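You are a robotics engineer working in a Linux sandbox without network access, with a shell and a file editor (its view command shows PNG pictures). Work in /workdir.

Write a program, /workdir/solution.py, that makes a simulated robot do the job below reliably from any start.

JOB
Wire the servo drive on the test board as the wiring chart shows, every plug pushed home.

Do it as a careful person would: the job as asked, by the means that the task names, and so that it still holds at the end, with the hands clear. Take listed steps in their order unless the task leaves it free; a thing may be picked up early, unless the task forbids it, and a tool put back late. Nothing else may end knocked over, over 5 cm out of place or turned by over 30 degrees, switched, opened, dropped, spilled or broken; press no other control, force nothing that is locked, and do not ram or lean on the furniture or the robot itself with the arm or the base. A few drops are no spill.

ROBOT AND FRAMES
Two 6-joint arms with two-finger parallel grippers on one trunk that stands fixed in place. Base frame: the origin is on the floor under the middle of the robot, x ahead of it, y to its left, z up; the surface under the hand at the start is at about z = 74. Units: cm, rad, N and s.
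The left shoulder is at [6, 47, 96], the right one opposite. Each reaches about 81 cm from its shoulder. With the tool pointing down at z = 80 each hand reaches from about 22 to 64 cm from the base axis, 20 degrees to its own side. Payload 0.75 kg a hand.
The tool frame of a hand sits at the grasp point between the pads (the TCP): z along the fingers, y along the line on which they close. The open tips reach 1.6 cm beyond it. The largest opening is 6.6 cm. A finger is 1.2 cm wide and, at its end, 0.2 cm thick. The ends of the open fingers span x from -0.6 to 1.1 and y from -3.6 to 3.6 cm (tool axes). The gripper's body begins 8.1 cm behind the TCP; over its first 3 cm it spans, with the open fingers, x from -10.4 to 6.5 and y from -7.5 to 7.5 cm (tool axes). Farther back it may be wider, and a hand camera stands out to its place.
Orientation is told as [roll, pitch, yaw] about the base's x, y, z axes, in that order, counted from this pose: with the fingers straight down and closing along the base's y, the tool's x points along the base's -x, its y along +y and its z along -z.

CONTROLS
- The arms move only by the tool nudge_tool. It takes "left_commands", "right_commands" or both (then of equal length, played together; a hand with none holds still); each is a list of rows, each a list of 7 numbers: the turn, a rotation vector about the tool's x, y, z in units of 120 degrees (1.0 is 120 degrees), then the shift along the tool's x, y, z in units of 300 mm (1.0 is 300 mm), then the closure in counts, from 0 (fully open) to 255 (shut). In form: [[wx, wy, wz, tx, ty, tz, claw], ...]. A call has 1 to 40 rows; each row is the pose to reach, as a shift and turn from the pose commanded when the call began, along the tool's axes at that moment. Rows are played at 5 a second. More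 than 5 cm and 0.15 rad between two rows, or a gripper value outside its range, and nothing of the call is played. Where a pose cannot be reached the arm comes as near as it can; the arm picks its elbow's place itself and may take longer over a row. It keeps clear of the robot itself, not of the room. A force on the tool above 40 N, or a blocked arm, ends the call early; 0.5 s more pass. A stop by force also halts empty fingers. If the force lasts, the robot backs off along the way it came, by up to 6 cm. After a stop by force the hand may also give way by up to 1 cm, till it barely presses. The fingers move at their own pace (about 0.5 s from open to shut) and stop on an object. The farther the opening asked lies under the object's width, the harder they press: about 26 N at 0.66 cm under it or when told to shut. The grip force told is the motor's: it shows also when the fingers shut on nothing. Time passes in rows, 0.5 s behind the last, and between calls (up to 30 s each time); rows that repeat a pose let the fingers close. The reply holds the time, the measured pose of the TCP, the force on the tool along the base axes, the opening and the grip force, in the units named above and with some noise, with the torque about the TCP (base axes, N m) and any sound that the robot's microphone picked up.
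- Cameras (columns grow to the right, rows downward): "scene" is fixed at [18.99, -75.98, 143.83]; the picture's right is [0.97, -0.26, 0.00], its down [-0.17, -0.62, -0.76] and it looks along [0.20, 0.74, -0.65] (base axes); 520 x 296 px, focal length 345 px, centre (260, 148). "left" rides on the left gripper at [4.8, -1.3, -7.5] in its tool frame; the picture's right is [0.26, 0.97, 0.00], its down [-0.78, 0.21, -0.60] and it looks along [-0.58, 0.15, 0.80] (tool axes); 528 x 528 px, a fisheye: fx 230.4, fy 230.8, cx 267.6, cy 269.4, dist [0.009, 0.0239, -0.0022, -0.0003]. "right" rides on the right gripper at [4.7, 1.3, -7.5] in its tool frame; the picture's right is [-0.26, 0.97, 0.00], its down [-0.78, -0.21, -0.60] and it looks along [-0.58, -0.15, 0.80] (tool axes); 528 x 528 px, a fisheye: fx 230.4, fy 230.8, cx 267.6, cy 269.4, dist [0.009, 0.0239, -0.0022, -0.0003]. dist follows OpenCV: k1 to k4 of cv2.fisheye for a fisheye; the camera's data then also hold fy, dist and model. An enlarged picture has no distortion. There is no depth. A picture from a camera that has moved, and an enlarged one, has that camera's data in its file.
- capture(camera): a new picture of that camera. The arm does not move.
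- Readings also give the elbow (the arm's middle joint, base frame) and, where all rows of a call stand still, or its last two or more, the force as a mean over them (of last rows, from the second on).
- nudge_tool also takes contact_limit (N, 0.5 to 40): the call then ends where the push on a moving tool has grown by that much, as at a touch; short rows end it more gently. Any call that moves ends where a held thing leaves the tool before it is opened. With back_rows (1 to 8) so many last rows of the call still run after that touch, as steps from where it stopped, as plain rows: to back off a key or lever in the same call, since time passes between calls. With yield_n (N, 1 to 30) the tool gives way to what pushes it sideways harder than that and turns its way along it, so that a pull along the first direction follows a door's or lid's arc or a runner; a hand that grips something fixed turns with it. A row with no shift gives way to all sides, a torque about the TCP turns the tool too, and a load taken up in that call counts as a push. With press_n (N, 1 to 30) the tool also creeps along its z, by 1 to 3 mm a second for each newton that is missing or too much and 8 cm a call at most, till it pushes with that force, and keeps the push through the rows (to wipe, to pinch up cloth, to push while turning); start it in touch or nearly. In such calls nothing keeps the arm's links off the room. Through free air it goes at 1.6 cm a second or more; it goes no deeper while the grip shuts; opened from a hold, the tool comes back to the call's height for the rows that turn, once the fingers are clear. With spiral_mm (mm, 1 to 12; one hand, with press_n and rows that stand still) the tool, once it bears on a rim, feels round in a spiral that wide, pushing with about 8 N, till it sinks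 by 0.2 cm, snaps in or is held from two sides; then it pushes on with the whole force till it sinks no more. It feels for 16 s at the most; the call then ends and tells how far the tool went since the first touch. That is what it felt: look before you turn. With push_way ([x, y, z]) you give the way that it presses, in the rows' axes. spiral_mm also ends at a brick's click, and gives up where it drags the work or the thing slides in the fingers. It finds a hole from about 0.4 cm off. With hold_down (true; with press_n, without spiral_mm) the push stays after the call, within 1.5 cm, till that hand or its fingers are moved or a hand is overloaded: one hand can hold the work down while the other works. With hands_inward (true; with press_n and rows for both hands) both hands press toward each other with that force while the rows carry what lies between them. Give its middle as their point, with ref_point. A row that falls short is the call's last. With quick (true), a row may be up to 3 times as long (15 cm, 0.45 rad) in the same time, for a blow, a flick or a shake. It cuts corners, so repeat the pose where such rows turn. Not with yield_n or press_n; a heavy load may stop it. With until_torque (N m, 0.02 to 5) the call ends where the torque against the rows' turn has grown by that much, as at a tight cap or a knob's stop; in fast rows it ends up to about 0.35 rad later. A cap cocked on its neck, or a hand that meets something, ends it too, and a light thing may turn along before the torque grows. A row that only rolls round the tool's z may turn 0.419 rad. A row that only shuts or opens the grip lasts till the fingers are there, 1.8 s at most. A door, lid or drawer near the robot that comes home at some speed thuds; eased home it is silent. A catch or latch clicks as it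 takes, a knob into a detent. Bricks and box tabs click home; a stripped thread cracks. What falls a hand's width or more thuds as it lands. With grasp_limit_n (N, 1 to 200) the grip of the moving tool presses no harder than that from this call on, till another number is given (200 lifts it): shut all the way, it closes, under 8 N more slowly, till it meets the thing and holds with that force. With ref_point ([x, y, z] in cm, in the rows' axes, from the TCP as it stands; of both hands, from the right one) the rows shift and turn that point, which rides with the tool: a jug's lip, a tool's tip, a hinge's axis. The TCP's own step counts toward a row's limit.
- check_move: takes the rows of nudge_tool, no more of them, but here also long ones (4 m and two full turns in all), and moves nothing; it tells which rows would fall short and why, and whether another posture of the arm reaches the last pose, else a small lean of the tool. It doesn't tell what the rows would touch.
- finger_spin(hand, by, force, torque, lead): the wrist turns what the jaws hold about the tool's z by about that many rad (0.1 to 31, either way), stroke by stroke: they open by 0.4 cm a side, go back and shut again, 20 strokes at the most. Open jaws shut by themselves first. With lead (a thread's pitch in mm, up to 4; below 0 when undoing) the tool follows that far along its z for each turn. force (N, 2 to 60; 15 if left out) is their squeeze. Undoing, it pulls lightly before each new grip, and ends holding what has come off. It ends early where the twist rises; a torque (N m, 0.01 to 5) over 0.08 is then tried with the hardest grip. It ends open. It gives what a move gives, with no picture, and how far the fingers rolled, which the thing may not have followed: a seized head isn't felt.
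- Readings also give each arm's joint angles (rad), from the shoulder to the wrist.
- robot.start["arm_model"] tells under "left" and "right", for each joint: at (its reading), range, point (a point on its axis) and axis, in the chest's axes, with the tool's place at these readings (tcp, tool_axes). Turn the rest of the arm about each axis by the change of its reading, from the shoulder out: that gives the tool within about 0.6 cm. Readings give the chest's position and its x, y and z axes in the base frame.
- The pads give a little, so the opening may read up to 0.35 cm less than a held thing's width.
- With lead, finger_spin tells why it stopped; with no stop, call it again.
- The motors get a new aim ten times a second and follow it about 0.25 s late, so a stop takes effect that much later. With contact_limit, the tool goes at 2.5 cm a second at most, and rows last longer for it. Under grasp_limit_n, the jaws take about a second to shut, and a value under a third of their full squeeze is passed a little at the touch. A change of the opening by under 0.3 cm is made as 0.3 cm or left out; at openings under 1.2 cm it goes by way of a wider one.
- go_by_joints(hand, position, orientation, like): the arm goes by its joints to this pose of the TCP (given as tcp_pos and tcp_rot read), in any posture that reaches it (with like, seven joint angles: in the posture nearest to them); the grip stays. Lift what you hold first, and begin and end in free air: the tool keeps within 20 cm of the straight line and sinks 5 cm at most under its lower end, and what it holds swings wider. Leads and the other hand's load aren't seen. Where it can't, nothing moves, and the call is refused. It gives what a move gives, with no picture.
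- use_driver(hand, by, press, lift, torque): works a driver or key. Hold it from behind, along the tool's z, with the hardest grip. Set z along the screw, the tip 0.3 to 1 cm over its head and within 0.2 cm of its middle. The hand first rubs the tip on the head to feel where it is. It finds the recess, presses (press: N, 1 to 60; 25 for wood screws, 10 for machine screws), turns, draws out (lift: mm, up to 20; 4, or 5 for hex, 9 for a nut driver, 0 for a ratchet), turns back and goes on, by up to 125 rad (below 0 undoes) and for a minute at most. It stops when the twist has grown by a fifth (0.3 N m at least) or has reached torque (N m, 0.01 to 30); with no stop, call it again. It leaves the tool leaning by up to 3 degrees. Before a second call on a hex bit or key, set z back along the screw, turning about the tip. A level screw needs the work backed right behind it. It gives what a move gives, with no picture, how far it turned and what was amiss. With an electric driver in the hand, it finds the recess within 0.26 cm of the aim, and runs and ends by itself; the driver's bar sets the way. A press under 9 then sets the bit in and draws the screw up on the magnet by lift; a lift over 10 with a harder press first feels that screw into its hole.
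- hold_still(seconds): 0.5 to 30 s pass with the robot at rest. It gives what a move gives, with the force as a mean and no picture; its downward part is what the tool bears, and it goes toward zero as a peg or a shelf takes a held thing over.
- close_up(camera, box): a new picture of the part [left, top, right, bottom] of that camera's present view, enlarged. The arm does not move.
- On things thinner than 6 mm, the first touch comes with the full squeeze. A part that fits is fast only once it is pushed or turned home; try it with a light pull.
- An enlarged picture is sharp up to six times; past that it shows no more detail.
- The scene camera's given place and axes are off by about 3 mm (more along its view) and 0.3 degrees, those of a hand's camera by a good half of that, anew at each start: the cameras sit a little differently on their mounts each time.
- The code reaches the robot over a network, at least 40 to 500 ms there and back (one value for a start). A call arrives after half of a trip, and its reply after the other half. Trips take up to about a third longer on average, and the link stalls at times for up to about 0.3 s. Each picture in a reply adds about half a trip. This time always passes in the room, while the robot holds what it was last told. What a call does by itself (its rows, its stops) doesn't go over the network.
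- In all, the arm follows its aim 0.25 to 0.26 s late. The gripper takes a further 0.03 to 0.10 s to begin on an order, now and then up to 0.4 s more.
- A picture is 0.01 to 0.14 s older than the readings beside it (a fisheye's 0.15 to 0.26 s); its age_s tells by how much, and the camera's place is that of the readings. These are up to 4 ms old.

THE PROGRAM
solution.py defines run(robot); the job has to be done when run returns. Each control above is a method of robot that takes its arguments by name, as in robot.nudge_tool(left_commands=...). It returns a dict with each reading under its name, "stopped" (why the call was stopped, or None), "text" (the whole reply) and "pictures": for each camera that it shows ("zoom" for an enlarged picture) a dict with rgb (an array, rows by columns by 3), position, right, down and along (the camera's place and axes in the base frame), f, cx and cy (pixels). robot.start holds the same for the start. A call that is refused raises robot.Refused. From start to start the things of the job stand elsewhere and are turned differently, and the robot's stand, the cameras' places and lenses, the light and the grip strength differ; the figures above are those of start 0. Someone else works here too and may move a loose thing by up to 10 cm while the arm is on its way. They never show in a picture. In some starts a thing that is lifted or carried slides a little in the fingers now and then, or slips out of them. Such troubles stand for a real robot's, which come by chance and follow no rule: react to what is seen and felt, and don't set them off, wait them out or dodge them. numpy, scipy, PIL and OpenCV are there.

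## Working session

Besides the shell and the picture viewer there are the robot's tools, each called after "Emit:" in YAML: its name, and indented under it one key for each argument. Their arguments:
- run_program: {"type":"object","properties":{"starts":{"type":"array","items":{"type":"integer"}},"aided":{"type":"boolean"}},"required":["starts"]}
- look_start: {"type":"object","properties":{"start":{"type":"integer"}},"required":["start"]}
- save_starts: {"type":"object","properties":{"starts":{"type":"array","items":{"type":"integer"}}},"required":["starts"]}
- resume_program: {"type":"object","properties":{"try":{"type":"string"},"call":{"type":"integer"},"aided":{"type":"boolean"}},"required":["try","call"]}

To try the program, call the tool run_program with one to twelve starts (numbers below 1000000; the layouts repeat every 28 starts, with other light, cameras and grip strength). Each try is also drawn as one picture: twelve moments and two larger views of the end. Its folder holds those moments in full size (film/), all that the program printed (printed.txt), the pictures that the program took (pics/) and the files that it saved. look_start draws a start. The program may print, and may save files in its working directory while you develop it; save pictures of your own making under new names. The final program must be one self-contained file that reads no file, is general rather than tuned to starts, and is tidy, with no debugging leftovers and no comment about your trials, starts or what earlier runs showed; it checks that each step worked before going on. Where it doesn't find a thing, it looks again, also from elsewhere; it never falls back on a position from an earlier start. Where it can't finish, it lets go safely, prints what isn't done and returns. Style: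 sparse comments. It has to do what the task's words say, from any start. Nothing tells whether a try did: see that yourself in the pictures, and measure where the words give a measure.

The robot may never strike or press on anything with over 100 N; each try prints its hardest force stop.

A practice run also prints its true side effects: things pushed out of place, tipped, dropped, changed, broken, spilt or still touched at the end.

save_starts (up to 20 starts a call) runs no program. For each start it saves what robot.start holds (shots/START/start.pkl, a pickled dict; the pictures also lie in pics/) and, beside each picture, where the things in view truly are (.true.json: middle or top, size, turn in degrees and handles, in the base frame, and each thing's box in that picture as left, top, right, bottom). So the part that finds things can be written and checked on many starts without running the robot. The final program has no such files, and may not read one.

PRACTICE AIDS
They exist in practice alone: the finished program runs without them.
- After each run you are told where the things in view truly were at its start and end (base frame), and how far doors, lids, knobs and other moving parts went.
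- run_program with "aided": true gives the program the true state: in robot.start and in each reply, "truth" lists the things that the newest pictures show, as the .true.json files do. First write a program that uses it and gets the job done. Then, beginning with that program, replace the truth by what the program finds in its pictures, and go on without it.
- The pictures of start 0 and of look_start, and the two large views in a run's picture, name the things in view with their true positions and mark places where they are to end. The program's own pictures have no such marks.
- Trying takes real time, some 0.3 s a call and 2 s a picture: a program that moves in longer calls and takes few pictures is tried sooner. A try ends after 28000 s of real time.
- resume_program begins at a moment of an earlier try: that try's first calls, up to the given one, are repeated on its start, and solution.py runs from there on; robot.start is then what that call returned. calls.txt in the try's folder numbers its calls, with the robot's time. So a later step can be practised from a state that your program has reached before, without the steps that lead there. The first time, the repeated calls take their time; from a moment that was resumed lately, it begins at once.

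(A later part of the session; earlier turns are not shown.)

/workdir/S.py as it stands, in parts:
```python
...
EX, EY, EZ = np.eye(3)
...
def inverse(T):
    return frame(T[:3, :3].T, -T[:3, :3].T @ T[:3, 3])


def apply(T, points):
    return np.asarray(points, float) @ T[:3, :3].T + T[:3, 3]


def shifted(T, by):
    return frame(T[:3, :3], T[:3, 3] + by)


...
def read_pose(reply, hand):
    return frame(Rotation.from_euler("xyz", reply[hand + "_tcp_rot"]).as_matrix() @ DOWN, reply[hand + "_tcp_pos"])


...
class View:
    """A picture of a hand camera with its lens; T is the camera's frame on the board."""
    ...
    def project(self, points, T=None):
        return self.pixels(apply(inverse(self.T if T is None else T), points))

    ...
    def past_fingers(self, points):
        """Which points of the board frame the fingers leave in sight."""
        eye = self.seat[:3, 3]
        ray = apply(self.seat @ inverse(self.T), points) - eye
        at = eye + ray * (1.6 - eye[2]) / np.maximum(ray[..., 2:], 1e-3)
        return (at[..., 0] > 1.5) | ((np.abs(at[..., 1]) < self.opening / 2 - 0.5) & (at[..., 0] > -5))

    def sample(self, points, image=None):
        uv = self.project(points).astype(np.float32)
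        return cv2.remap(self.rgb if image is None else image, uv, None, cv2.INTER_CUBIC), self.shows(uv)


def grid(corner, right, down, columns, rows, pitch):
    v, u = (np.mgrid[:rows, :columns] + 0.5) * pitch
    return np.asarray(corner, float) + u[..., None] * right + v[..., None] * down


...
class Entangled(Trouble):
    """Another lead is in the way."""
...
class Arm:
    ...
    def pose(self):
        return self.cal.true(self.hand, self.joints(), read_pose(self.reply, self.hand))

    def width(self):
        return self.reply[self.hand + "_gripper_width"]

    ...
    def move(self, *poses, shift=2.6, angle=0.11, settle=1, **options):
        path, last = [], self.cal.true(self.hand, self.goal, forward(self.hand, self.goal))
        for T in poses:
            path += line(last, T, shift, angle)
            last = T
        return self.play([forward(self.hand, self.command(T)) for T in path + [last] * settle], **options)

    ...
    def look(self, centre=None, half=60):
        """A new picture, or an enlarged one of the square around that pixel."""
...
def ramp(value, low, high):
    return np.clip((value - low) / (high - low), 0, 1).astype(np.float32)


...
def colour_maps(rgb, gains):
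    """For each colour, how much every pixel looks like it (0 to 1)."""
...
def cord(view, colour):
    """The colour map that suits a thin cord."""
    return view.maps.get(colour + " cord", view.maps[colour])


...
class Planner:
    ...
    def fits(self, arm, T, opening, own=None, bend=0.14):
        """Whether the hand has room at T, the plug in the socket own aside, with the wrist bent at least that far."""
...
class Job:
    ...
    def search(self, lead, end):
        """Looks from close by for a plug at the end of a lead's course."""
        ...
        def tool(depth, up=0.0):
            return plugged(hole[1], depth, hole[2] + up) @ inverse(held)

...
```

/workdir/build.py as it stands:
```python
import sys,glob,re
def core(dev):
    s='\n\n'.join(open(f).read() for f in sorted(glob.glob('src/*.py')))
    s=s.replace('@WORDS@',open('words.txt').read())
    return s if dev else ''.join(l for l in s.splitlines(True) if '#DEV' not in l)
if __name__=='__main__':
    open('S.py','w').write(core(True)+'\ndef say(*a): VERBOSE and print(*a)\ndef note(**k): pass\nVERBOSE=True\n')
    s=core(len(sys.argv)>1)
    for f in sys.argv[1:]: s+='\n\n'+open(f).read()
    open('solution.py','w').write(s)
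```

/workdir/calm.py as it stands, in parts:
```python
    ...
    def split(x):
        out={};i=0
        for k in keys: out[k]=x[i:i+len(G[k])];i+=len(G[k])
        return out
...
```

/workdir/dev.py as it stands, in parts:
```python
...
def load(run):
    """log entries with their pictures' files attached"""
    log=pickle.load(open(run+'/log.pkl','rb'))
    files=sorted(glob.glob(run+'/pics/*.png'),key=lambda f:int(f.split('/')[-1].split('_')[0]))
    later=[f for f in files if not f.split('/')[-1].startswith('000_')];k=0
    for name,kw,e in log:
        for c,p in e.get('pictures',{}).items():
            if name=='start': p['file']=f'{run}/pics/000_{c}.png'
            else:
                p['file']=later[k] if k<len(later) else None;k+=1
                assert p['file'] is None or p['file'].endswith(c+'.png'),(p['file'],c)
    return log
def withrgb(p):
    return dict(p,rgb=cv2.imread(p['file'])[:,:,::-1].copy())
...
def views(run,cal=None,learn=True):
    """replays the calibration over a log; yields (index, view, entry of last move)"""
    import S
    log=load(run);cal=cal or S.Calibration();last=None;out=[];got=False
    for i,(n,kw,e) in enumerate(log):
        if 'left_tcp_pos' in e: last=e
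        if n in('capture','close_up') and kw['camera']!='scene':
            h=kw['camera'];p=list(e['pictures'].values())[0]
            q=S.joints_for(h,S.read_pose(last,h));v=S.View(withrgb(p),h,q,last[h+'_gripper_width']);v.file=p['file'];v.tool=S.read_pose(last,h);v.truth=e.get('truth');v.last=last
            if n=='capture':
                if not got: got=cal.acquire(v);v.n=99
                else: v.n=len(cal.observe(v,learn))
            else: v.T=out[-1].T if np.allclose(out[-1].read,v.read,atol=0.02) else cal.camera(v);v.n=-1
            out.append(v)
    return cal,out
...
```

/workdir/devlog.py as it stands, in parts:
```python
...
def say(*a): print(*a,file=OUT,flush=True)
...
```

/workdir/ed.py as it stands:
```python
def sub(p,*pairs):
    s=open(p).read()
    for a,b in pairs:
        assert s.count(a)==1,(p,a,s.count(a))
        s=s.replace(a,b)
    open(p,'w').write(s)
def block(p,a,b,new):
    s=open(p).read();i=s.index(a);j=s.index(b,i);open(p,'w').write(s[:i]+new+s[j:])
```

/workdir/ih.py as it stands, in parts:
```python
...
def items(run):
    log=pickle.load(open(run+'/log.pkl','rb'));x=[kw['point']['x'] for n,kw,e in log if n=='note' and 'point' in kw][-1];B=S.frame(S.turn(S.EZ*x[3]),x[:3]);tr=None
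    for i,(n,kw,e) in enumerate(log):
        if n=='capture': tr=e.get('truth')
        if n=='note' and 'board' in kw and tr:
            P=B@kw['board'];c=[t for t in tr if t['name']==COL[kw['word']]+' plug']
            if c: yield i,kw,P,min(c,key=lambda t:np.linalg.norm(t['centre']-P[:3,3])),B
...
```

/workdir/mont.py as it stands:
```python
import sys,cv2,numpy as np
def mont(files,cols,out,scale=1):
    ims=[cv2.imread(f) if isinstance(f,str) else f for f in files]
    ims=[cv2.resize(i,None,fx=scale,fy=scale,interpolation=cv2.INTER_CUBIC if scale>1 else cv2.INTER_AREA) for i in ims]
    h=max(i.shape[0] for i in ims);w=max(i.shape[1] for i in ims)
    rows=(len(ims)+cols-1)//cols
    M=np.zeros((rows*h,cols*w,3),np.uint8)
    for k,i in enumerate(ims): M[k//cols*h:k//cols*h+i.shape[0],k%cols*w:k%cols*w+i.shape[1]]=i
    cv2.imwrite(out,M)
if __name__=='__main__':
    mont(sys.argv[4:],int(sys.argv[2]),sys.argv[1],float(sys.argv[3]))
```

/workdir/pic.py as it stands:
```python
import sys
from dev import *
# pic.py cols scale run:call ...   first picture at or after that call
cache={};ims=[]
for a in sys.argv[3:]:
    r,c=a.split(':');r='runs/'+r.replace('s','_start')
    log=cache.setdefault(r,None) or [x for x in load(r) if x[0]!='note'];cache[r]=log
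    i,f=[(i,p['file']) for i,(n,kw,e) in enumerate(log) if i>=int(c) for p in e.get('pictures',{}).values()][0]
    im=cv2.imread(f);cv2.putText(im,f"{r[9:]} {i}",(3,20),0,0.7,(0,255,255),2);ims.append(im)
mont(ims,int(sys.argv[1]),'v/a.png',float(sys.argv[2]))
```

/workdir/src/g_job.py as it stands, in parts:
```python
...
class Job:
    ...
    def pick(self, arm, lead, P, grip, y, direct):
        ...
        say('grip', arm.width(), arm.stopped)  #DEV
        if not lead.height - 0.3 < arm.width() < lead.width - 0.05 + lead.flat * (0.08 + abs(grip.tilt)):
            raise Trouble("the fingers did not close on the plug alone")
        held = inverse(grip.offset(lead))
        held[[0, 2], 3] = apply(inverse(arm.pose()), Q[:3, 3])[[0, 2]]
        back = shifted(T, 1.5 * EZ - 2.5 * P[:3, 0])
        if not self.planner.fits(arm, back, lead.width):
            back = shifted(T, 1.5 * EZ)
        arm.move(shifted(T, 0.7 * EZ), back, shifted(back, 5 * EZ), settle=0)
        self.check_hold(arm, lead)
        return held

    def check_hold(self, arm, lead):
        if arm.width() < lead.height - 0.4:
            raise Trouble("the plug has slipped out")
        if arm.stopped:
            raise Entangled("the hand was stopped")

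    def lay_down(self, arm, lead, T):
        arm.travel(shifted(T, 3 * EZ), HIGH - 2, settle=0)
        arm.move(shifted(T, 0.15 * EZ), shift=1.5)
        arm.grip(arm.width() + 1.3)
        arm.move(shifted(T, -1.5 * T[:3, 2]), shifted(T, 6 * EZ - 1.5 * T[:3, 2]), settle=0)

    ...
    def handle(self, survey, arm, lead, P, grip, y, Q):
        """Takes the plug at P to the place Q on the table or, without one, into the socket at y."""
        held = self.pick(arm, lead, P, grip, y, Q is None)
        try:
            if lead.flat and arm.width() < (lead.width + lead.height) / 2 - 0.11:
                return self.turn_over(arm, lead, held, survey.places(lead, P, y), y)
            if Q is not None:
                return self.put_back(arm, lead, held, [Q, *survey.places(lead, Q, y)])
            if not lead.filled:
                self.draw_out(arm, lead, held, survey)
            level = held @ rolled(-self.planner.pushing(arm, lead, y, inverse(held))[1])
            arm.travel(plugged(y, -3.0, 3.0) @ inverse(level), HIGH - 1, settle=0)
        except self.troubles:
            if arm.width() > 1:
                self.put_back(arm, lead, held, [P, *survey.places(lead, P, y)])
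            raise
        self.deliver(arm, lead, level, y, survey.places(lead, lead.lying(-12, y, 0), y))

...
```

View /workdir/v/a.png

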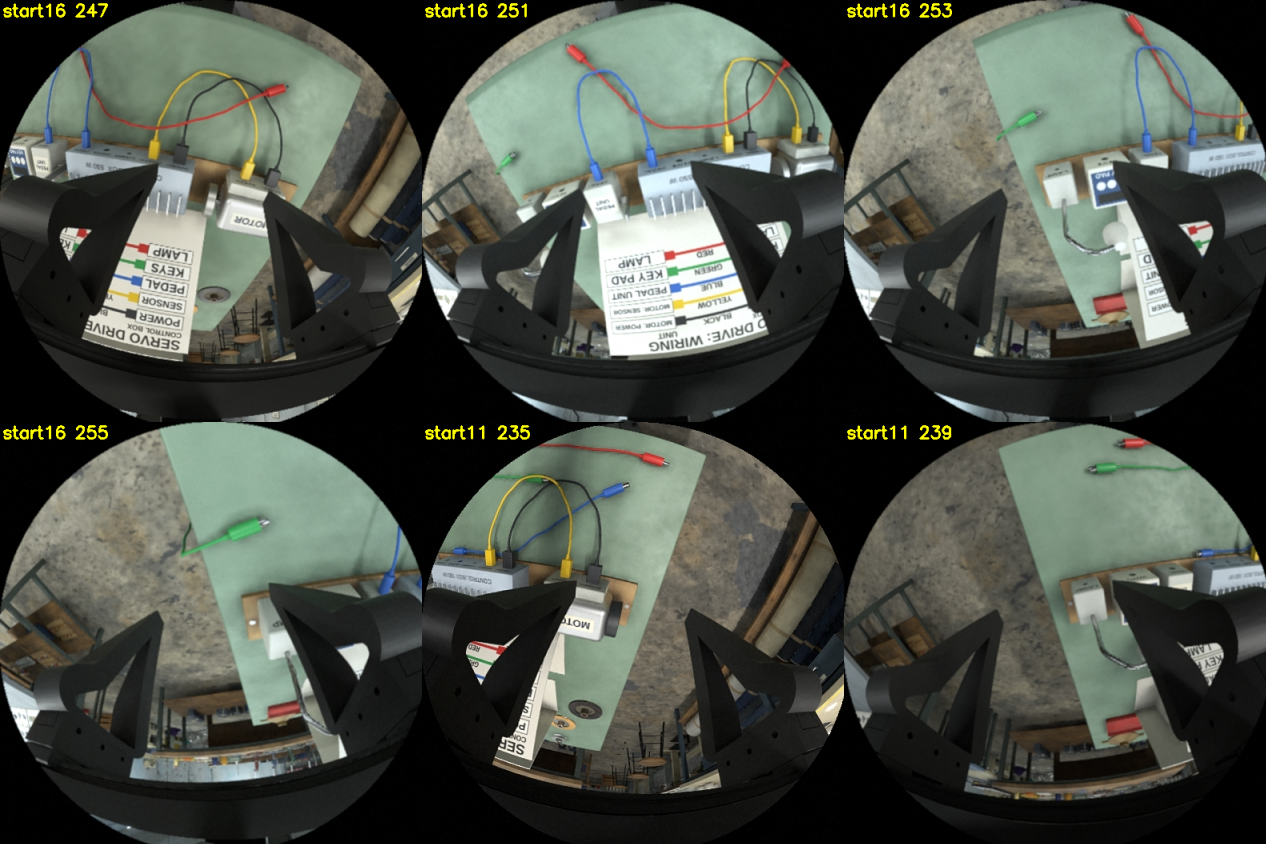

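```bash
cd /workdir && awk '/== call 178 /,/== call 243/' runs/023_start16/o.txt | cut -c1-150 | grep -v "^  [EFr i]" ; cat > tr.py <<'E'
import pickle,sys,numpy as np
log=[e for e in pickle.load(open(f'runs/{sys.argv[1].replace("s","_start")}/log.pkl','rb')) if e[0]!='note']
last=[]
for i,(n,kw,e) in enumerate(log):
    c=[t['centre'] for t in e.get('truth') or [] if t['name']==sys.argv[2]+' plug']
    if c and (len(c)!=len(last) or np.abs(np.array(c)-last).max()>1) and int(sys.argv[3])<=i<=int(sys.argv[4]): print(i,c,e.get('right_tcp_pos') if 'right_commands' in kw else e.get('left_tcp_pos'));last=c
E
python3 tr.py 023s16 green 100 260;  python3 pic.py 3 0.8 023s16:156 023s16:186 023s16:190 023s16:196 023s16:217 023s16:219
```

```text
== call 178 t=330 cpu=47 home 4
  [('red', 2, np.int64(0)), ('green', 2, np.int64(0)), ('blue', 1, np.int64(0))] [-18.28   2.37] False
PLAN blue -19.12 right [0.3, 0, 0, -0.55, 1.3, 0.0] direct
close [ 0.08  0.02 -0.03 -0.   -0.01 -0.  ] [np.float32(1.24)]
  along -0.55 [0.   0.   0.14] True
  along -0.1 [0.   0.   0.11] True
  along -1.0 [0.   0.   0.15] True
  along 0.35 [0.   0.   0.07] True
down [ 0.1  -0.38  0.21  0.01 -0.01 -0.01] dz -0.23 [0.41 1.8  5.5 ] None
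grip 1.47 None
NB draw -38 0
EXP 42.9
in hand [-0.14  0.    0.06  0.   -0.1  -0.  ] 0.61 0 1.47
enter 12 0.49
push 18 1.08 SNAP
== call 209 t=382 cpu=50 home 5
  [('red', 2, np.int64(1)), ('green', 1, np.int64(0)), ('blue', 1, np.int64(0))] [-21.93   0.98] False
PLAN blue -9.2 right [0.4, 0.13, 0, -0.55, 0.9, 0.0] direct
close [ 0.12  0.04 -0.07 -0.   -0.01 -0.01] [np.float32(1.11)]
  along -0.55 [0.   0.01 0.28] True
  along -0.1 [0.   0.01 0.23] True
  along -1.0 [0.   0.01 0.27] True
  along 0.35 [0.   0.01 0.16] True
down [ 0.28  0.19  0.12 -0.    0.01 -0.  ] dz -0.24 [-0.81 -3.2   7.3 ] None
grip 1.44 None
EXP 47.3
in hand [-0.11 -0.01  0.1  -0.   -0.    0.  ] 0.71 0 1.44
enter 12 0.46
push 21 1.11 SNAP
== call 243 t=436 cpu=52 home 6
100 [[27.6, 8.8, 74.8], [28.5, -30.4, 74.8]] [38.98, 10.99, 76.0]
190 [[25.9, 8.6, 74.8], [28.5, -30.3, 74.8]] [28.72, 0.4, 76.15]
191 [[26.5, 7.0, 76.2], [27.7, -29.1, 74.8]] [28.88, 0.57, 82.84]
192 [[25.2, -33.3, 75.7], [30.5, -47.9, 51.9]] [28.84, -39.76, 81.09]
193 [[34.9, -21.7, 76.0], [38.3, -48.0, 71.0]] [41.51, -21.12, 82.39]
197 [[36.4, -21.5, 75.2], [37.8, -48.1, 71.2]] [44.46, -20.93, 79.04]
204 [[37.7, -21.6, 75.2], [37.8, -48.1, 71.2]] [45.73, -20.93, 79.19]
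207 [[37.6, -39.7, 74.8], [37.7, -46.9, 42.1]] [45.98, -20.99, 79.15]
210 [[37.7, -39.7, 74.8], [39.6, -46.9, 42.0]] [40.02, -34.93, 100.35]
260 [[38.1, -42.0, 81.3], [39.9, -50.1, 48.1]] [38.69, -42.82, 82.71]
```

View /workdir/v/a.png

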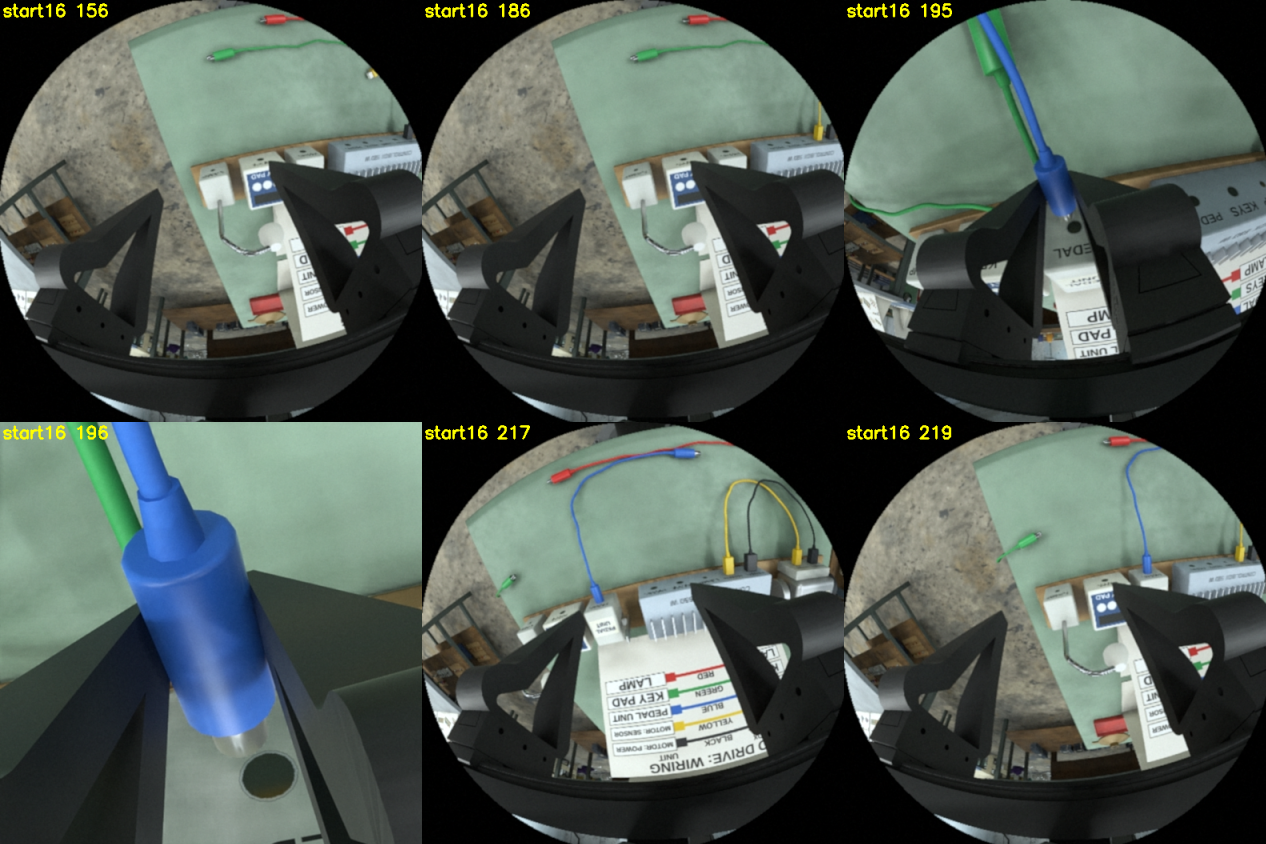

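```bash
cd /workdir && cat > hang.py <<'E'
import pickle,sys,numpy as np,glob
for run in sorted(r for a in sys.argv[1:] for r in glob.glob(f'runs/{a}*')):
    log=[e for e in pickle.load(open(f'{run}/log.pkl','rb')) if e[0]!='note'];out={}
    for i,(n,kw,e) in enumerate(log):
        for t in e.get('truth') or []:
            if 'plug' in t['name'] and t['centre'][2]<73: out.setdefault(t['name'],[]).append((t['centre'][2],i,t['centre']))
    for k,v in out.items(): print(run,k,v[0][1],v[-1][1],min(v)[2])
E
python3 hang.py 020 021 022 023; grep -h "^  along" runs/02[23]*/o.txt | wc -l; python3 - <<'E'
import glob,re
for f in sorted(glob.glob('/workdir/runs/02[23]*/o.txt')):
    for blk in open(f).read().split('== call')[1:]:
        al=[[float(x) for x in m.split()] for m in re.findall(r'along \S+ \[([^\]]*)\] True',blk)]
        if al:
            b=min(al,key=lambda a:a[0]+a[1]+.3*a[2])
            if max(b)>0.04: print(f[14:-6],blk.split()[0],re.search(r'PLAN (\w+)',blk)[1],b,re.findall(r'grip (\S+)',blk),re.findall('TROUBLE (.{20})',blk),'SNAP' in blk)
E
```

```text
runs/023_start15 blue plug 214 225 [23.3, 39.2, 71.3]
runs/023_start16 green plug 192 333 [39.4, -46.6, 41.9]
1052
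022_start0 172 yellow [0.0, 0.02, 0.24] ['1.48'] [] True
022_start0 201 blue [0.0, 0.08, 0.0] ['1.44'] [] True
022_start1 62 yellow [0.0, 0.0, 0.15] ['1.48'] [] True
022_start1 153 green [0.0, 0.01, 0.05] [] ['the fingers came dow'] False
022_start1 273 black [0.17, 0.09, 0.2] [] ['another lead lies ov'] False
022_start2 27 yellow [0.0, 0.0, 0.31] ['1.49'] [] True
022_start2 57 yellow [0.0, 0.0, 0.35] ['1.54'] ['the plug does not go'] False
022_start2 216 blue [0.0, 0.09, 0.01] ['1.46'] [] True
022_start2 379 red [0.0, 0.11, 0.0] [] ['another lead lies ov'] False
022_start3 53 black [0.0, 0.0, 0.09] ['2.11'] [] True
022_start3 89 yellow [0.0, 0.0, 0.06] ['1.48'] [] True
022_start3 124 yellow [0.0, 0.01, 0.1] ['1.48'] [] True
022_start4 56 yellow [0.0, 0.0, 0.41] ['1.52'] [] True
022_start4 422 red [0.0, 0.17, 0.0] [] ['another lead lies ov'] False
022_start4 455 red [0.0, 0.09, 0.0] ['1.44'] [] True
022_start5 573 red [0.0, 0.0, 0.22] ['1.48'] [] True
022_start6 57 black [0.0, 0.0, 0.06] ['2.08'] [] True
022_start6 87 yellow [0.0, 0.0, 0.2] ['1.49'] [] False
022_start6 294 red [0.05, 0.07, 0.0] [] ['another lead lies ov'] False
022_start7 55 black [0.0, 0.0, 0.51] ['2.27'] [] False
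022_start7 119 yellow [0.0, 0.15, 0.5] [] ['another lead lies ov'] False
022_start7 152 yellow [0.0, 0.0, 0.22] ['1.51'] [] True
022_start7 390 red [0.0, 0.12, 0.0] [] ['another lead lies ov'] False
023_start10 152 blue [0.0, 0.0, 0.17] ['1.48'] [] True
023_start11 65 black [0.0, 0.0, 0.24] ['2.14'] ['the plug does not go'] False
023_start11 251 blue [0.0, 0.09, 0.0] ['1.46'] [] False
023_start12 274 black [0.0, 0.14, 0.29] [] ['another lead lies ov'] False
023_start14 95 yellow [0.0, 0.09, 0.0] ['1.48'] ['stopped in row 3 (le'] False
023_start14 287 blue [0.0, 0.02, 0.13] ['1.48'] [] True
023_start15 87 yellow [0.0, 0.0, 0.25] ['1.57'] [] True
023_start15 116 yellow [0.0, 0.05, 0.49] [] ['another lead lies ov'] False
023_start15 183 blue [0.04, 0.11, 0.08] [] ['another lead lies ov'] False
023_start15 216 blue [0.0, 0.13, 0.07] ['1.44'] [] False
023_start15 359 red [0.0, 0.06, 0.1] ['1.47'] ['stopped in row 8 (ri'] False
023_start16 88 yellow [0.0, 0.0, 0.21] ['1.5'] [] True
023_start16 115 yellow [0.0, 0.01, 0.35] [] ['another lead lies ov'] False
023_start16 178 blue [0.0, 0.0, 0.07] ['1.47'] [] True
023_start16 209 blue [0.0, 0.01, 0.16] ['1.44'] [] True
023_start17 65 black [0.0, 0.0, 0.08] ['2.11'] [] True
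023_start17 96 yellow [0.0, 0.0, 0.08] ['1.49'] [] True
023_start17 155 blue [0.0, 0.11, 0.28] [] ['another lead lies ov'] False
023_start17 188 blue [0.0, 0.09, 0.06] ['1.45'] [] False
023_start17 337 red [0.0, 0.07, 0.11] ['1.49'] [] True
023_start18 120 yellow [0.0, 0.0, 0.18] ['1.49'] [] True
023_start18 181 green [0.0, 0.0, 0.25] ['1.6'] [] False
023_start18 237 green [0.0, 0.07, 0.06] ['1.31'] [] True
023_start18 268 blue [0.0, 0.14, 0.0] [] ['another lead lies ov'] False
023_start18 302 blue [0.0, 0.1, 0.0] ['1.48'] ['stopped in row 23 (r'] False
023_start18 454 red [0.0, 0.2, 0.25] [] ['another lead lies ov'] False
023_start18 489 red [0.01, 0.22, 0.24] [] ['another lead lies ov'] False
023_start18 524 red [0.01, 0.21, 0.25] [] ['another lead lies ov'] False
023_start18 559 red [0.0, 0.19, 0.26] [] ['the fingers came dow'] False
023_start18 595 red [0.01, 0.21, 0.26] [] ['the fingers came dow'] False
023_start18 649 blue [0.0, 0.05, 0.02] [] ['the fingers came dow'] False
023_start18 721 red [0.0, 0.22, 0.27] [] ['the fingers came dow'] False
023_start18 757 red [0.01, 0.21, 0.25] [] ['the fingers came dow'] False
023_start19 504 red [0.0, 0.0, 0.09] ['1.44'] [] True
023_start19 534 red [0.0, 0.0, 0.28] ['1.42'] [] True
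023_start8 85 yellow [0.14, 0.07, 0.0] [] ['another lead lies ov'] False
023_start8 118 yellow [0.0, 0.0, 0.17] ['1.5'] [] True
023_start8 149 yellow [0.0, 0.0, 0.25] [] ['the fingers came dow'] False
023_start9 134 yellow [0.0, 0.0, 0.16] ['1.48'] [] True
```

```bash
cd /workdir && cat > stow.py <<'E'
import sys,S
from dev import *
out=[]
for run in sorted(glob.glob('runs/02[23]*')):
    log=load(run);last=None;wide=None;gains={};seen=set()
    for i,(n,kw,e) in enumerate(log):
        if 'left_tcp_pos' in e: last=e
        if n=='note' and 'point' in kw: gains={h:a['gains'] for h,a in zip(S.SIDE,kw['point']['arms'])};cols={w:c for w,c,_ in kw['point']['leads']};fresh=True
        if n=='capture': wide=(kw['camera'],e['pictures'][kw['camera']],last)
        if n=='note' and 'held' in kw and fresh and wide[1]['file']:
            fresh=False
            h,p,l=wide;v=S.View(withrgb(p),h,None,l[h+'_gripper_width']);tool=S.read_pose(l,h);v.T=v.read;v.seat=S.inverse(tool)@v.T
            v.maps=S.colour_maps(v.rgb,gains[h]);own=cols[kw['word']]
            pts=S.apply(tool@kw['held'],S.grid((-4.5,1.4,-0.6),-S.EY,S.EX,28,75,0.1))
            ok=v.past_fingers(pts)
            sc={c:float((S.ramp(v.sample(pts,S.cord(v,c))[0],0.35,0.7)*ok).sum()*0.01) for c in S.COLOURS if c!=own}
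            c=max(sc,key=sc.get);im=v.rgb[:,:,::-1].copy()
            for u in v.project(pts[::4,::3][ok[::4,::3]]): cv2.circle(im,tuple(int(a) for a in u),0,(255,0,255),-1)
            out.append((sc[c],c,run[5:].replace('_start','s'),i,im[110:330,160:380]))
out.sort(key=lambda o:-o[0]);print(len(out),[(round(o[0],2),o[1][:3]) for o in out[:70]])
ims=[]
for o in out[:18]:
    im=o[4].copy();cv2.putText(im,f'{o[0]:.2f} {o[1]} {o[2]}',(3,14),0,0.5,(0,255,255),1);ims.append(im)
mont(ims,6,'v/a.png',1.0)
E
python3 stow.py
```

```text
122 [(1.75, 'bla'), (1.18, 'blu'), (0.99, 'gre'), (0.98, 'red'), (0.95, 'blu'), (0.87, 'blu'), (0.86, 'blu'), (0.85, 'bla'), (0.84, 'red'), (0.61, 'yel'), (0.56, 'bla'), (0.53, 'bla'), (0.51, 'blu'), (0.46, 'bla'), (0.34, 'bla'), (0.33, 'bla'), (0.28, 'yel'), (0.26, 'bla'), (0.26, 'bla'), (0.22, 'bla'), (0.18, 'yel'), (0.16, 'bla'), (0.16, 'bla'), (0.15, 'bla'), (0.14, 'bla'), (0.14, 'bla'), (0.13, 'bla'), (0.13, 'red'), (0.11, 'bla'), (0.11, 'bla'), (0.1, 'bla'), (0.07, 'bla'), (0.06, 'bla'), (0.05, 'bla'), (0.03, 'bla'), (0.02, 'bla'), (0.02, 'bla'), (0.02, 'bla'), (0.02, 'bla'), (0.02, 'yel'), (0.01, 'bla'), (0.01, 'bla'), (0.01, 'bla'), (0.0, 'bla'), (0.0, 'bla'), (0.0, 'bla'), (0.0, 'bla'), (0.0, 'red'), (0.0, 'bla'), (0.0, 'bla'), (0.0, 'yel'), (0.0, 'yel'), (0.0, 'bla'), (0.0, 'bla'), (0.0, 'bla'), (0.0, 'bla'), (0.0, 'bla'), (0.0, 'bla'), (0.0, 'yel'), (0.0, 'bla'), (0.0, 'bla'), (0.0, 'bla'), (0.0, 'bla'), (0.0, 'bla'), (0.0, 'yel'), (0.0, 'yel'), (0.0, 'bla'), (0.0, 'yel'), (0.0, 'yel'), (0.0, 'bla')]
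```

View /workdir/v/a.png

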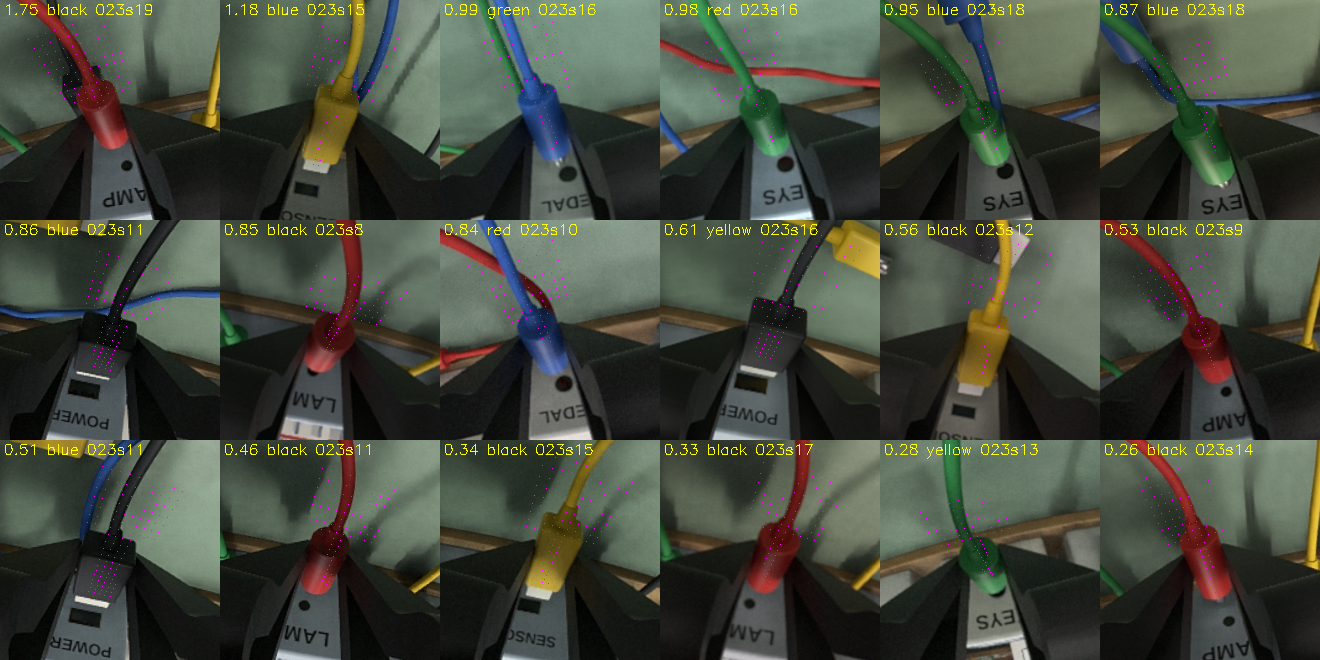

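```bash
cd /workdir && sed -i 's/S.cord(v,c))\[0\]/np.minimum(v.maps[c],S.cord(v,c)))[0]/' stow.py && python3 stow.py | cut -c1-600 && sed -i 's/np.minimum(v.maps\[c\],S.cord(v,c)))\[0\]/v.maps[c])[0]/' stow.py && python3 stow.py | cut -c1-600
```

```text
122 [(1.39, 'bla'), (1.18, 'blu'), (0.99, 'gre'), (0.98, 'red'), (0.95, 'blu'), (0.87, 'blu'), (0.86, 'blu'), (0.84, 'red'), (0.61, 'yel'), (0.56, 'bla'), (0.51, 'blu'), (0.28, 'yel'), (0.18, 'yel'), (0.14, 'bla'), (0.13, 'bla'), (0.13, 'red'), (0.12, 'bla'), (0.08, 'bla'), (0.08, 'bla'), (0.08, 'yel'), (0.07, 'bla'), (0.07, 'bla'), (0.04, 'bla'), (0.03, 'bla'), (0.03, 'bla'), (0.02, 'red'), (0.02, 'yel'), (0.01, 'bla'), (0.01, 'bla'), (0.01, 'bla'), (0.01, 'bla'), (0.0, 'bla'), (0.0, 'bla'), (0.0, 'red'), (0.0, 'bla'), (0.0, 'red'), (0.0, 'yel'), (0.0, 'yel'), (0.0, 'bla'), (0.0, 'bla'), (0.0
122 [(1.56, 'bla'), (1.18, 'blu'), (0.99, 'gre'), (0.98, 'red'), (0.95, 'blu'), (0.87, 'blu'), (0.86, 'blu'), (0.84, 'red'), (0.61, 'yel'), (0.58, 'bla'), (0.54, 'bla'), (0.51, 'blu'), (0.51, 'bla'), (0.49, 'bla'), (0.42, 'bla'), (0.38, 'bla'), (0.35, 'bla'), (0.34, 'bla'), (0.32, 'bla'), (0.31, 'bla'), (0.3, 'bla'), (0.3, 'bla'), (0.29, 'bla'), (0.28, 'bla'), (0.28, 'yel'), (0.28, 'bla'), (0.26, 'bla'), (0.25, 'bla'), (0.24, 'bla'), (0.24, 'bla'), (0.23, 'bla'), (0.21, 'bla'), (0.21, 'bla'), (0.2, 'bla'), (0.2, 'bla'), (0.19, 'bla'), (0.18, 'bla'), (0.18, 'bla'), (0.18, 'bla'), (0.17, 'bla'),
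```

```bash
cd /workdir && python3 - <<'E'
from ed import *
sub('src/g_job.py',
("    def lay_down(self, arm, lead, T):\n",'''    def holds_more(self, arm, lead, held):
        """Whether another lead has come up with the plug: it stays beside it in the picture while the hand moves."""
        area = apply(held, grid((-4.5, 1.4, -0.6), -EY, EX, 28, 75, 0.1))
        colours = [other.colour for other in self.leads if other is not lead]

        def seen_beside():
            view, points = arm.look(), apply(arm.pose(), area)
            seen = [view.sample(points, np.minimum(view.maps[colour], cord(view, colour)))[0] for colour in colours]
            return ramp(np.stack(seen, -1), 0.35, 0.7) * view.past_fingers(points)[..., None]

        here, seen = arm.pose(), seen_beside()
        for way in (1, -1):
            T = shifted(here, 2.5 * way * here[:3, 1] * [1, 1, 0] + EZ)
            if seen.sum((0, 1)).max() > 25 and self.planner.fits(arm, T, lead.width):
                say('NB beside', colours[seen.sum((0, 1)).argmax()], round(seen.sum((0, 1)).max()))  #DEV
                arm.move(T, settle=2)
                seen = np.minimum(seen, cv2.dilate(seen_beside(), np.ones((5, 5))))
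        return seen.sum((0, 1)).max() > 25

    def lay_down(self, arm, lead, T):
'''),
("""        try:
            if lead.flat and arm.width()""","""        try:
            if self.tows[y] < 4 and self.holds_more(arm, lead, held):
                raise Entangled("another lead has come up with the plug")
            if lead.flat and arm.width()"""),
("        arm.move(shifted(T, 0.7 * EZ), back, shifted(back, 5 * EZ), settle=0)\n","        arm.move(shifted(T, 0.7 * EZ), back, shifted(back, 5 * EZ))\n"),
("""        if arm.stopped:
            raise Entangled("the hand was stopped")
""","""        if arm.stopped:
            raise Entangled("the hand was stopped")
"""))
E
python3 build.py devlog.py && python3 -c "import S"; python3 tr.py 023s15 blue 80 240;  awk '/== call 183 /,/== call 234/' runs/023_start15/o.txt | cut -c1-150 | grep -v "^  [EFr i]"; cat sv.py | head -30
```

```text
80 [[35.6, -8.6, 74.8]] [44.43, 8.28, 79.4]
89 [[33.5, 29.9, 74.8], [35.6, -8.6, 74.8]] None
99 [[33.4, 29.8, 74.8], [34.1, -8.7, 74.8]] [35.16, 0.45, 76.06]
100 [[32.8, 28.4, 74.8], [34.0, -7.2, 76.1]] [35.39, 0.23, 82.62]
101 [[28.6, 32.7, 74.8], [34.4, 19.6, 75.9]] [41.39, 19.71, 82.43]
103 [[34.2, 19.9, 75.3]] None
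105 [[35.6, 20.3, 75.2]] [44.05, 19.64, 79.16]
111 [[36.8, 20.6, 75.2]] [45.26, 19.82, 79.2]
114 [[37.5, 19.2, 75.2]] [45.48, 19.84, 79.1]
118 [[28.6, 32.7, 74.8], [37.5, 19.2, 75.2]] None
126 [[37.5, 19.2, 75.2]] None
129 [[28.6, 32.7, 74.8], [37.5, 19.2, 75.2]] None
143 [[37.5, 19.2, 75.2]] None
151 [[28.4, 33.0, 74.8], [37.6, 19.3, 75.2]] None
159 [[37.6, 19.3, 75.2]] None
185 [[28.3, 33.0, 74.8], [37.6, 19.3, 75.2]] None
213 [[23.0, 39.2, 73.0], [34.6, 16.0, 74.8]] [25.89, 31.7, 76.26]
215 [[23.3, 39.2, 71.3], [34.4, 15.6, 74.8]] [25.58, 31.46, 85.27]
226 [[34.4, 15.6, 74.8]] None
229 [[36.5, 17.0, 81.1]] [37.38, 17.46, 82.53]
230 [[37.0, -6.1, 77.1]] [37.14, -5.05, 78.6]
231 [[37.1, -6.2, 74.8]] [37.18, -5.25, 76.31]
236 [[31.6, 29.9, 74.8], [36.4, -6.4, 75.2]] None
== call 183 t=356 cpu=45 home 4
  [('red', 2, np.int64(0)), ('green', 2, np.int64(0)), ('blue', 2, np.int64(0))] [-9.72 21.12] False
PLAN blue -19.12 left [0.15, 0, 0, -0.55, 1.3, 0.0] (array([-10.,  -5.]), np.float64(-1.57))
close [ 0.03  0.19  0.02 -0.    0.   -0.09] [np.float32(0.8)]
  along -0.55 [0.25 0.15 0.  ] True
  along -0.1 [0.13 0.12 0.02] True
  along -1.0 [0.37 0.18 0.  ] True
  along 0.35 [0.04 0.11 0.08] True
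TROUBLE another lead lies over the plug 
== call 200 t=393 cpu=49 home 4
  [('red', 2, np.int64(0)), ('green', 2, np.int64(0)), ('blue', 2, np.int64(0))] [-9.72 21.12] False
PLAN blue -19.12 left [TOW direct [-16.1   26.37] -1.07 [-5.55  6.83] end [-9.72 21.12]
grip 0.21 None 0.20000000000000018 0.97287613
== call 216 t=424 cpu=51 home 4
  [('red', 2, np.int64(0)), ('green', 2, np.int64(0)), ('blue', 1, np.int64(0))] [-12.58  17.19] False
PLAN blue -19.12 left [0.4, 0, 0, -0.55, 1.3, 0.0] (array([-10.,  -5.]), np.float64(-1.57))
close [ 0.03  0.05  0.03 -0.   -0.02 -0.01] [np.float32(1.29)]
  along -0.55 [0.   0.19 0.12] True
  along -0.1 [0.   0.31 0.16] True
  along -1.0 [0.   0.13 0.07] True
  along 0.35 [0.   0.33 0.21] True
down [ 0.01 -0.03 -0.    0.    0.   -0.  ] dz -0.0 [-8.35  5.42  4.9 ] None
grip 1.44 None
== call 234 t=462 cpu=54 home 4
import sys,time,S
from dev import *
S.VERBOSE=False
BGR=dict(black=(90,90,90),yellow=(0,200,220),blue=(220,90,30),green=(40,190,40),red=(30,30,220))
cache={}
def getlog(r):
    r='runs/'+r.replace('s','_start')
    if r not in cache: cache[r]=load(r)
    return cache[r]
def state(r,call):
    """calibration, leads and the views after checkpoint `call`"""
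    log=getlog(r);n=-1;pt=None;vs=[];last=None
    for name,kw,e in log:
        if name!='note': n+=1
        if name=='note' and 'point' in kw:
            if pt is not None: break
            if n>=call:
                pt=kw['point'];cal=S.Calibration();cal.x,cal.P=pt['x'].copy(),pt['P'].copy();gains={h:a['gains'] for h,a in zip(S.SIDE,pt['arms'])}
        if 'left_tcp_pos' in e: last=e
        if pt is not None and name=='capture':
            h=kw['camera'];q=S.joints_for(h,S.read_pose(last,h));v=S.View(withrgb(e['pictures'][h]),h,q,last[h+'_gripper_width'])
            v.T=cal.camera(v);v.seat=S.inverse(cal.true(h,q,S.read_pose(last,h)))@v.T
            g=S.table_gains(v);gains[h]=gains[h] if g is None else g;v.maps=S.colour_maps(v.rgb,gains[h]);cal.observe(v);v.truth=last.get('truth');v.n=n;vs.append(v)
    leads=[]
    for w,c,f in pt['leads']: leads.append(S.Lead(w,c));leads[-1].filled=dict(f)
    return cal,leads,vs
def draw(sv,k=3,txt=''):
    im=np.zeros(sv.AREA.shape,np.float32)
    for c,m in sv.maps.items(): im+=m[...,None]*BGR[c]
    im=cv2.resize(np.clip(im,0,255).astype(np.uint8),None,fx=k,fy=k,interpolation=cv2.INTER_LINEAR)
```

```bash
cd /workdir && wc -l src/*.py solution.py && cat build.py && cat devlog.py
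```

```text
   386 src/a_core.py
   225 src/b_arm.py
    70 src/c_outline.py
   208 src/d_plugs.py
    31 src/e_chart.py
   131 src/f_plan.py
   151 src/f_survey.py
   538 src/g_job.py
  1811 solution.py
  3551 total
import sys,glob,re
def core(dev):
    s='\n\n'.join(open(f).read() for f in sorted(glob.glob('src/*.py')))
    s=s.replace('@WORDS@',open('words.txt').read())
    return s if dev else ''.join(l for l in s.splitlines(True) if '#DEV' not in l)
if __name__=='__main__':
    open('S.py','w').write(core(True)+'\ndef say(*a): VERBOSE and print(*a)\ndef note(**k): pass\nVERBOSE=True\n')
    s=core(len(sys.argv)>1)
    for f in sys.argv[1:]: s+='\n\n'+open(f).read()
    open('solution.py','w').write(s)
import pickle,traceback,time
class Logged:
    def __init__(s,robot):
        s.r=robot;s.Refused=robot.Refused;s.start=robot.start;s.log=[];s.n=0;s.t=0;s.add('start',{},robot.start)
    def add(s,name,kw,r):
        e={k:v for k,v in r.items() if k not in('pictures','arm_model')}
        e['pictures']={c:{k:v for k,v in p.items() if k!='rgb'} for c,p in r.get('pictures',{}).items()}
        s.log.append((name,kw,e));s.t=r.get('t',s.t)
    def __getattr__(s,name):
        def f(**kw):
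            r=getattr(s.r,name)(**kw);s.n+=1;s.add(name,kw,r);return r
        return f
    def save(s): pickle.dump(s.log,open('log.pkl','wb'))
OUT=open('o.txt','w');LOG=None;POINTS={}
def say(*a): print(*a,file=OUT,flush=True)
def note(**kw): LOG.log.append(('note',kw,{}))
def extra(a): return [l for l in a.reply['text'].split('\n') if not l.startswith(('left','right','chest','t:','truth','stops so far'))]
def true(a,lead,hole):
    tr=[t for t in a.reply.get('truth') or [] if t['name']==lead.colour+' plug']
    if not tr: return ''
    B=inverse(a.cal.board());t=min(tr,key=lambda t:np.linalg.norm(apply(B,t['centre'])-hole))
    return f"T{apply(B,t['centre'])-hole*[0,1,0]+[2.5,0,0]} {t['yaw']+90-np.degrees(a.cal.x[3]):.0f} {t['tilt']}"
CAP=1500
def checkpoint(job):
    if LOG.t>CAP: return False
    a=job.arms[0];a.play([a.aim])
    POINTS[LOG.n]=dict(x=job.cal.x.copy(),P=job.cal.P.copy(),arms=[{k:v for k,v in vars(a).items() if k in('aim','aim_known','goal','farthest','claw','way','gains')} for a in job.arms],
        leads=[(l.word,l.colour,dict(l.filled)) for l in job.leads],job={k:pickle.loads(pickle.dumps(v)) for k,v in vars(job).items() if k in('tries','misses','tows','relays','turns','reseats','chance')})
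    pickle.dump(POINTS,open('points.pkl','wb'));say(f'== call {LOG.n} t={LOG.t:.0f} cpu={time.process_time():.0f} home {sum(sum(l.filled.values()) for l in job.leads)}');note(point=POINTS[LOG.n]);return True
def resume(job):
    st=pickle.loads(base64.b64decode(STATE));job.cal.x,job.cal.P=st['x'],st['P'];vars(job).update(st['job'])
    for a,s in zip(job.arms,st['arms']): vars(a).update(s)
    for w,c,h in st['leads']: job.leads.append(Lead(w,c));job.leads[-1].filled=h
np.set_printoptions(precision=2,suppress=True,linewidth=200)
main=run
def run(robot):
    global LOG
    LOG=Logged(robot)
    if 'STATE' in globals(): Job.prepare=resume
    try: main(LOG)
    except Exception: say(traceback.format_exc());raise
    finally: say(f'END t={LOG.t:.0f} calls {LOG.n}');LOG.save()
```

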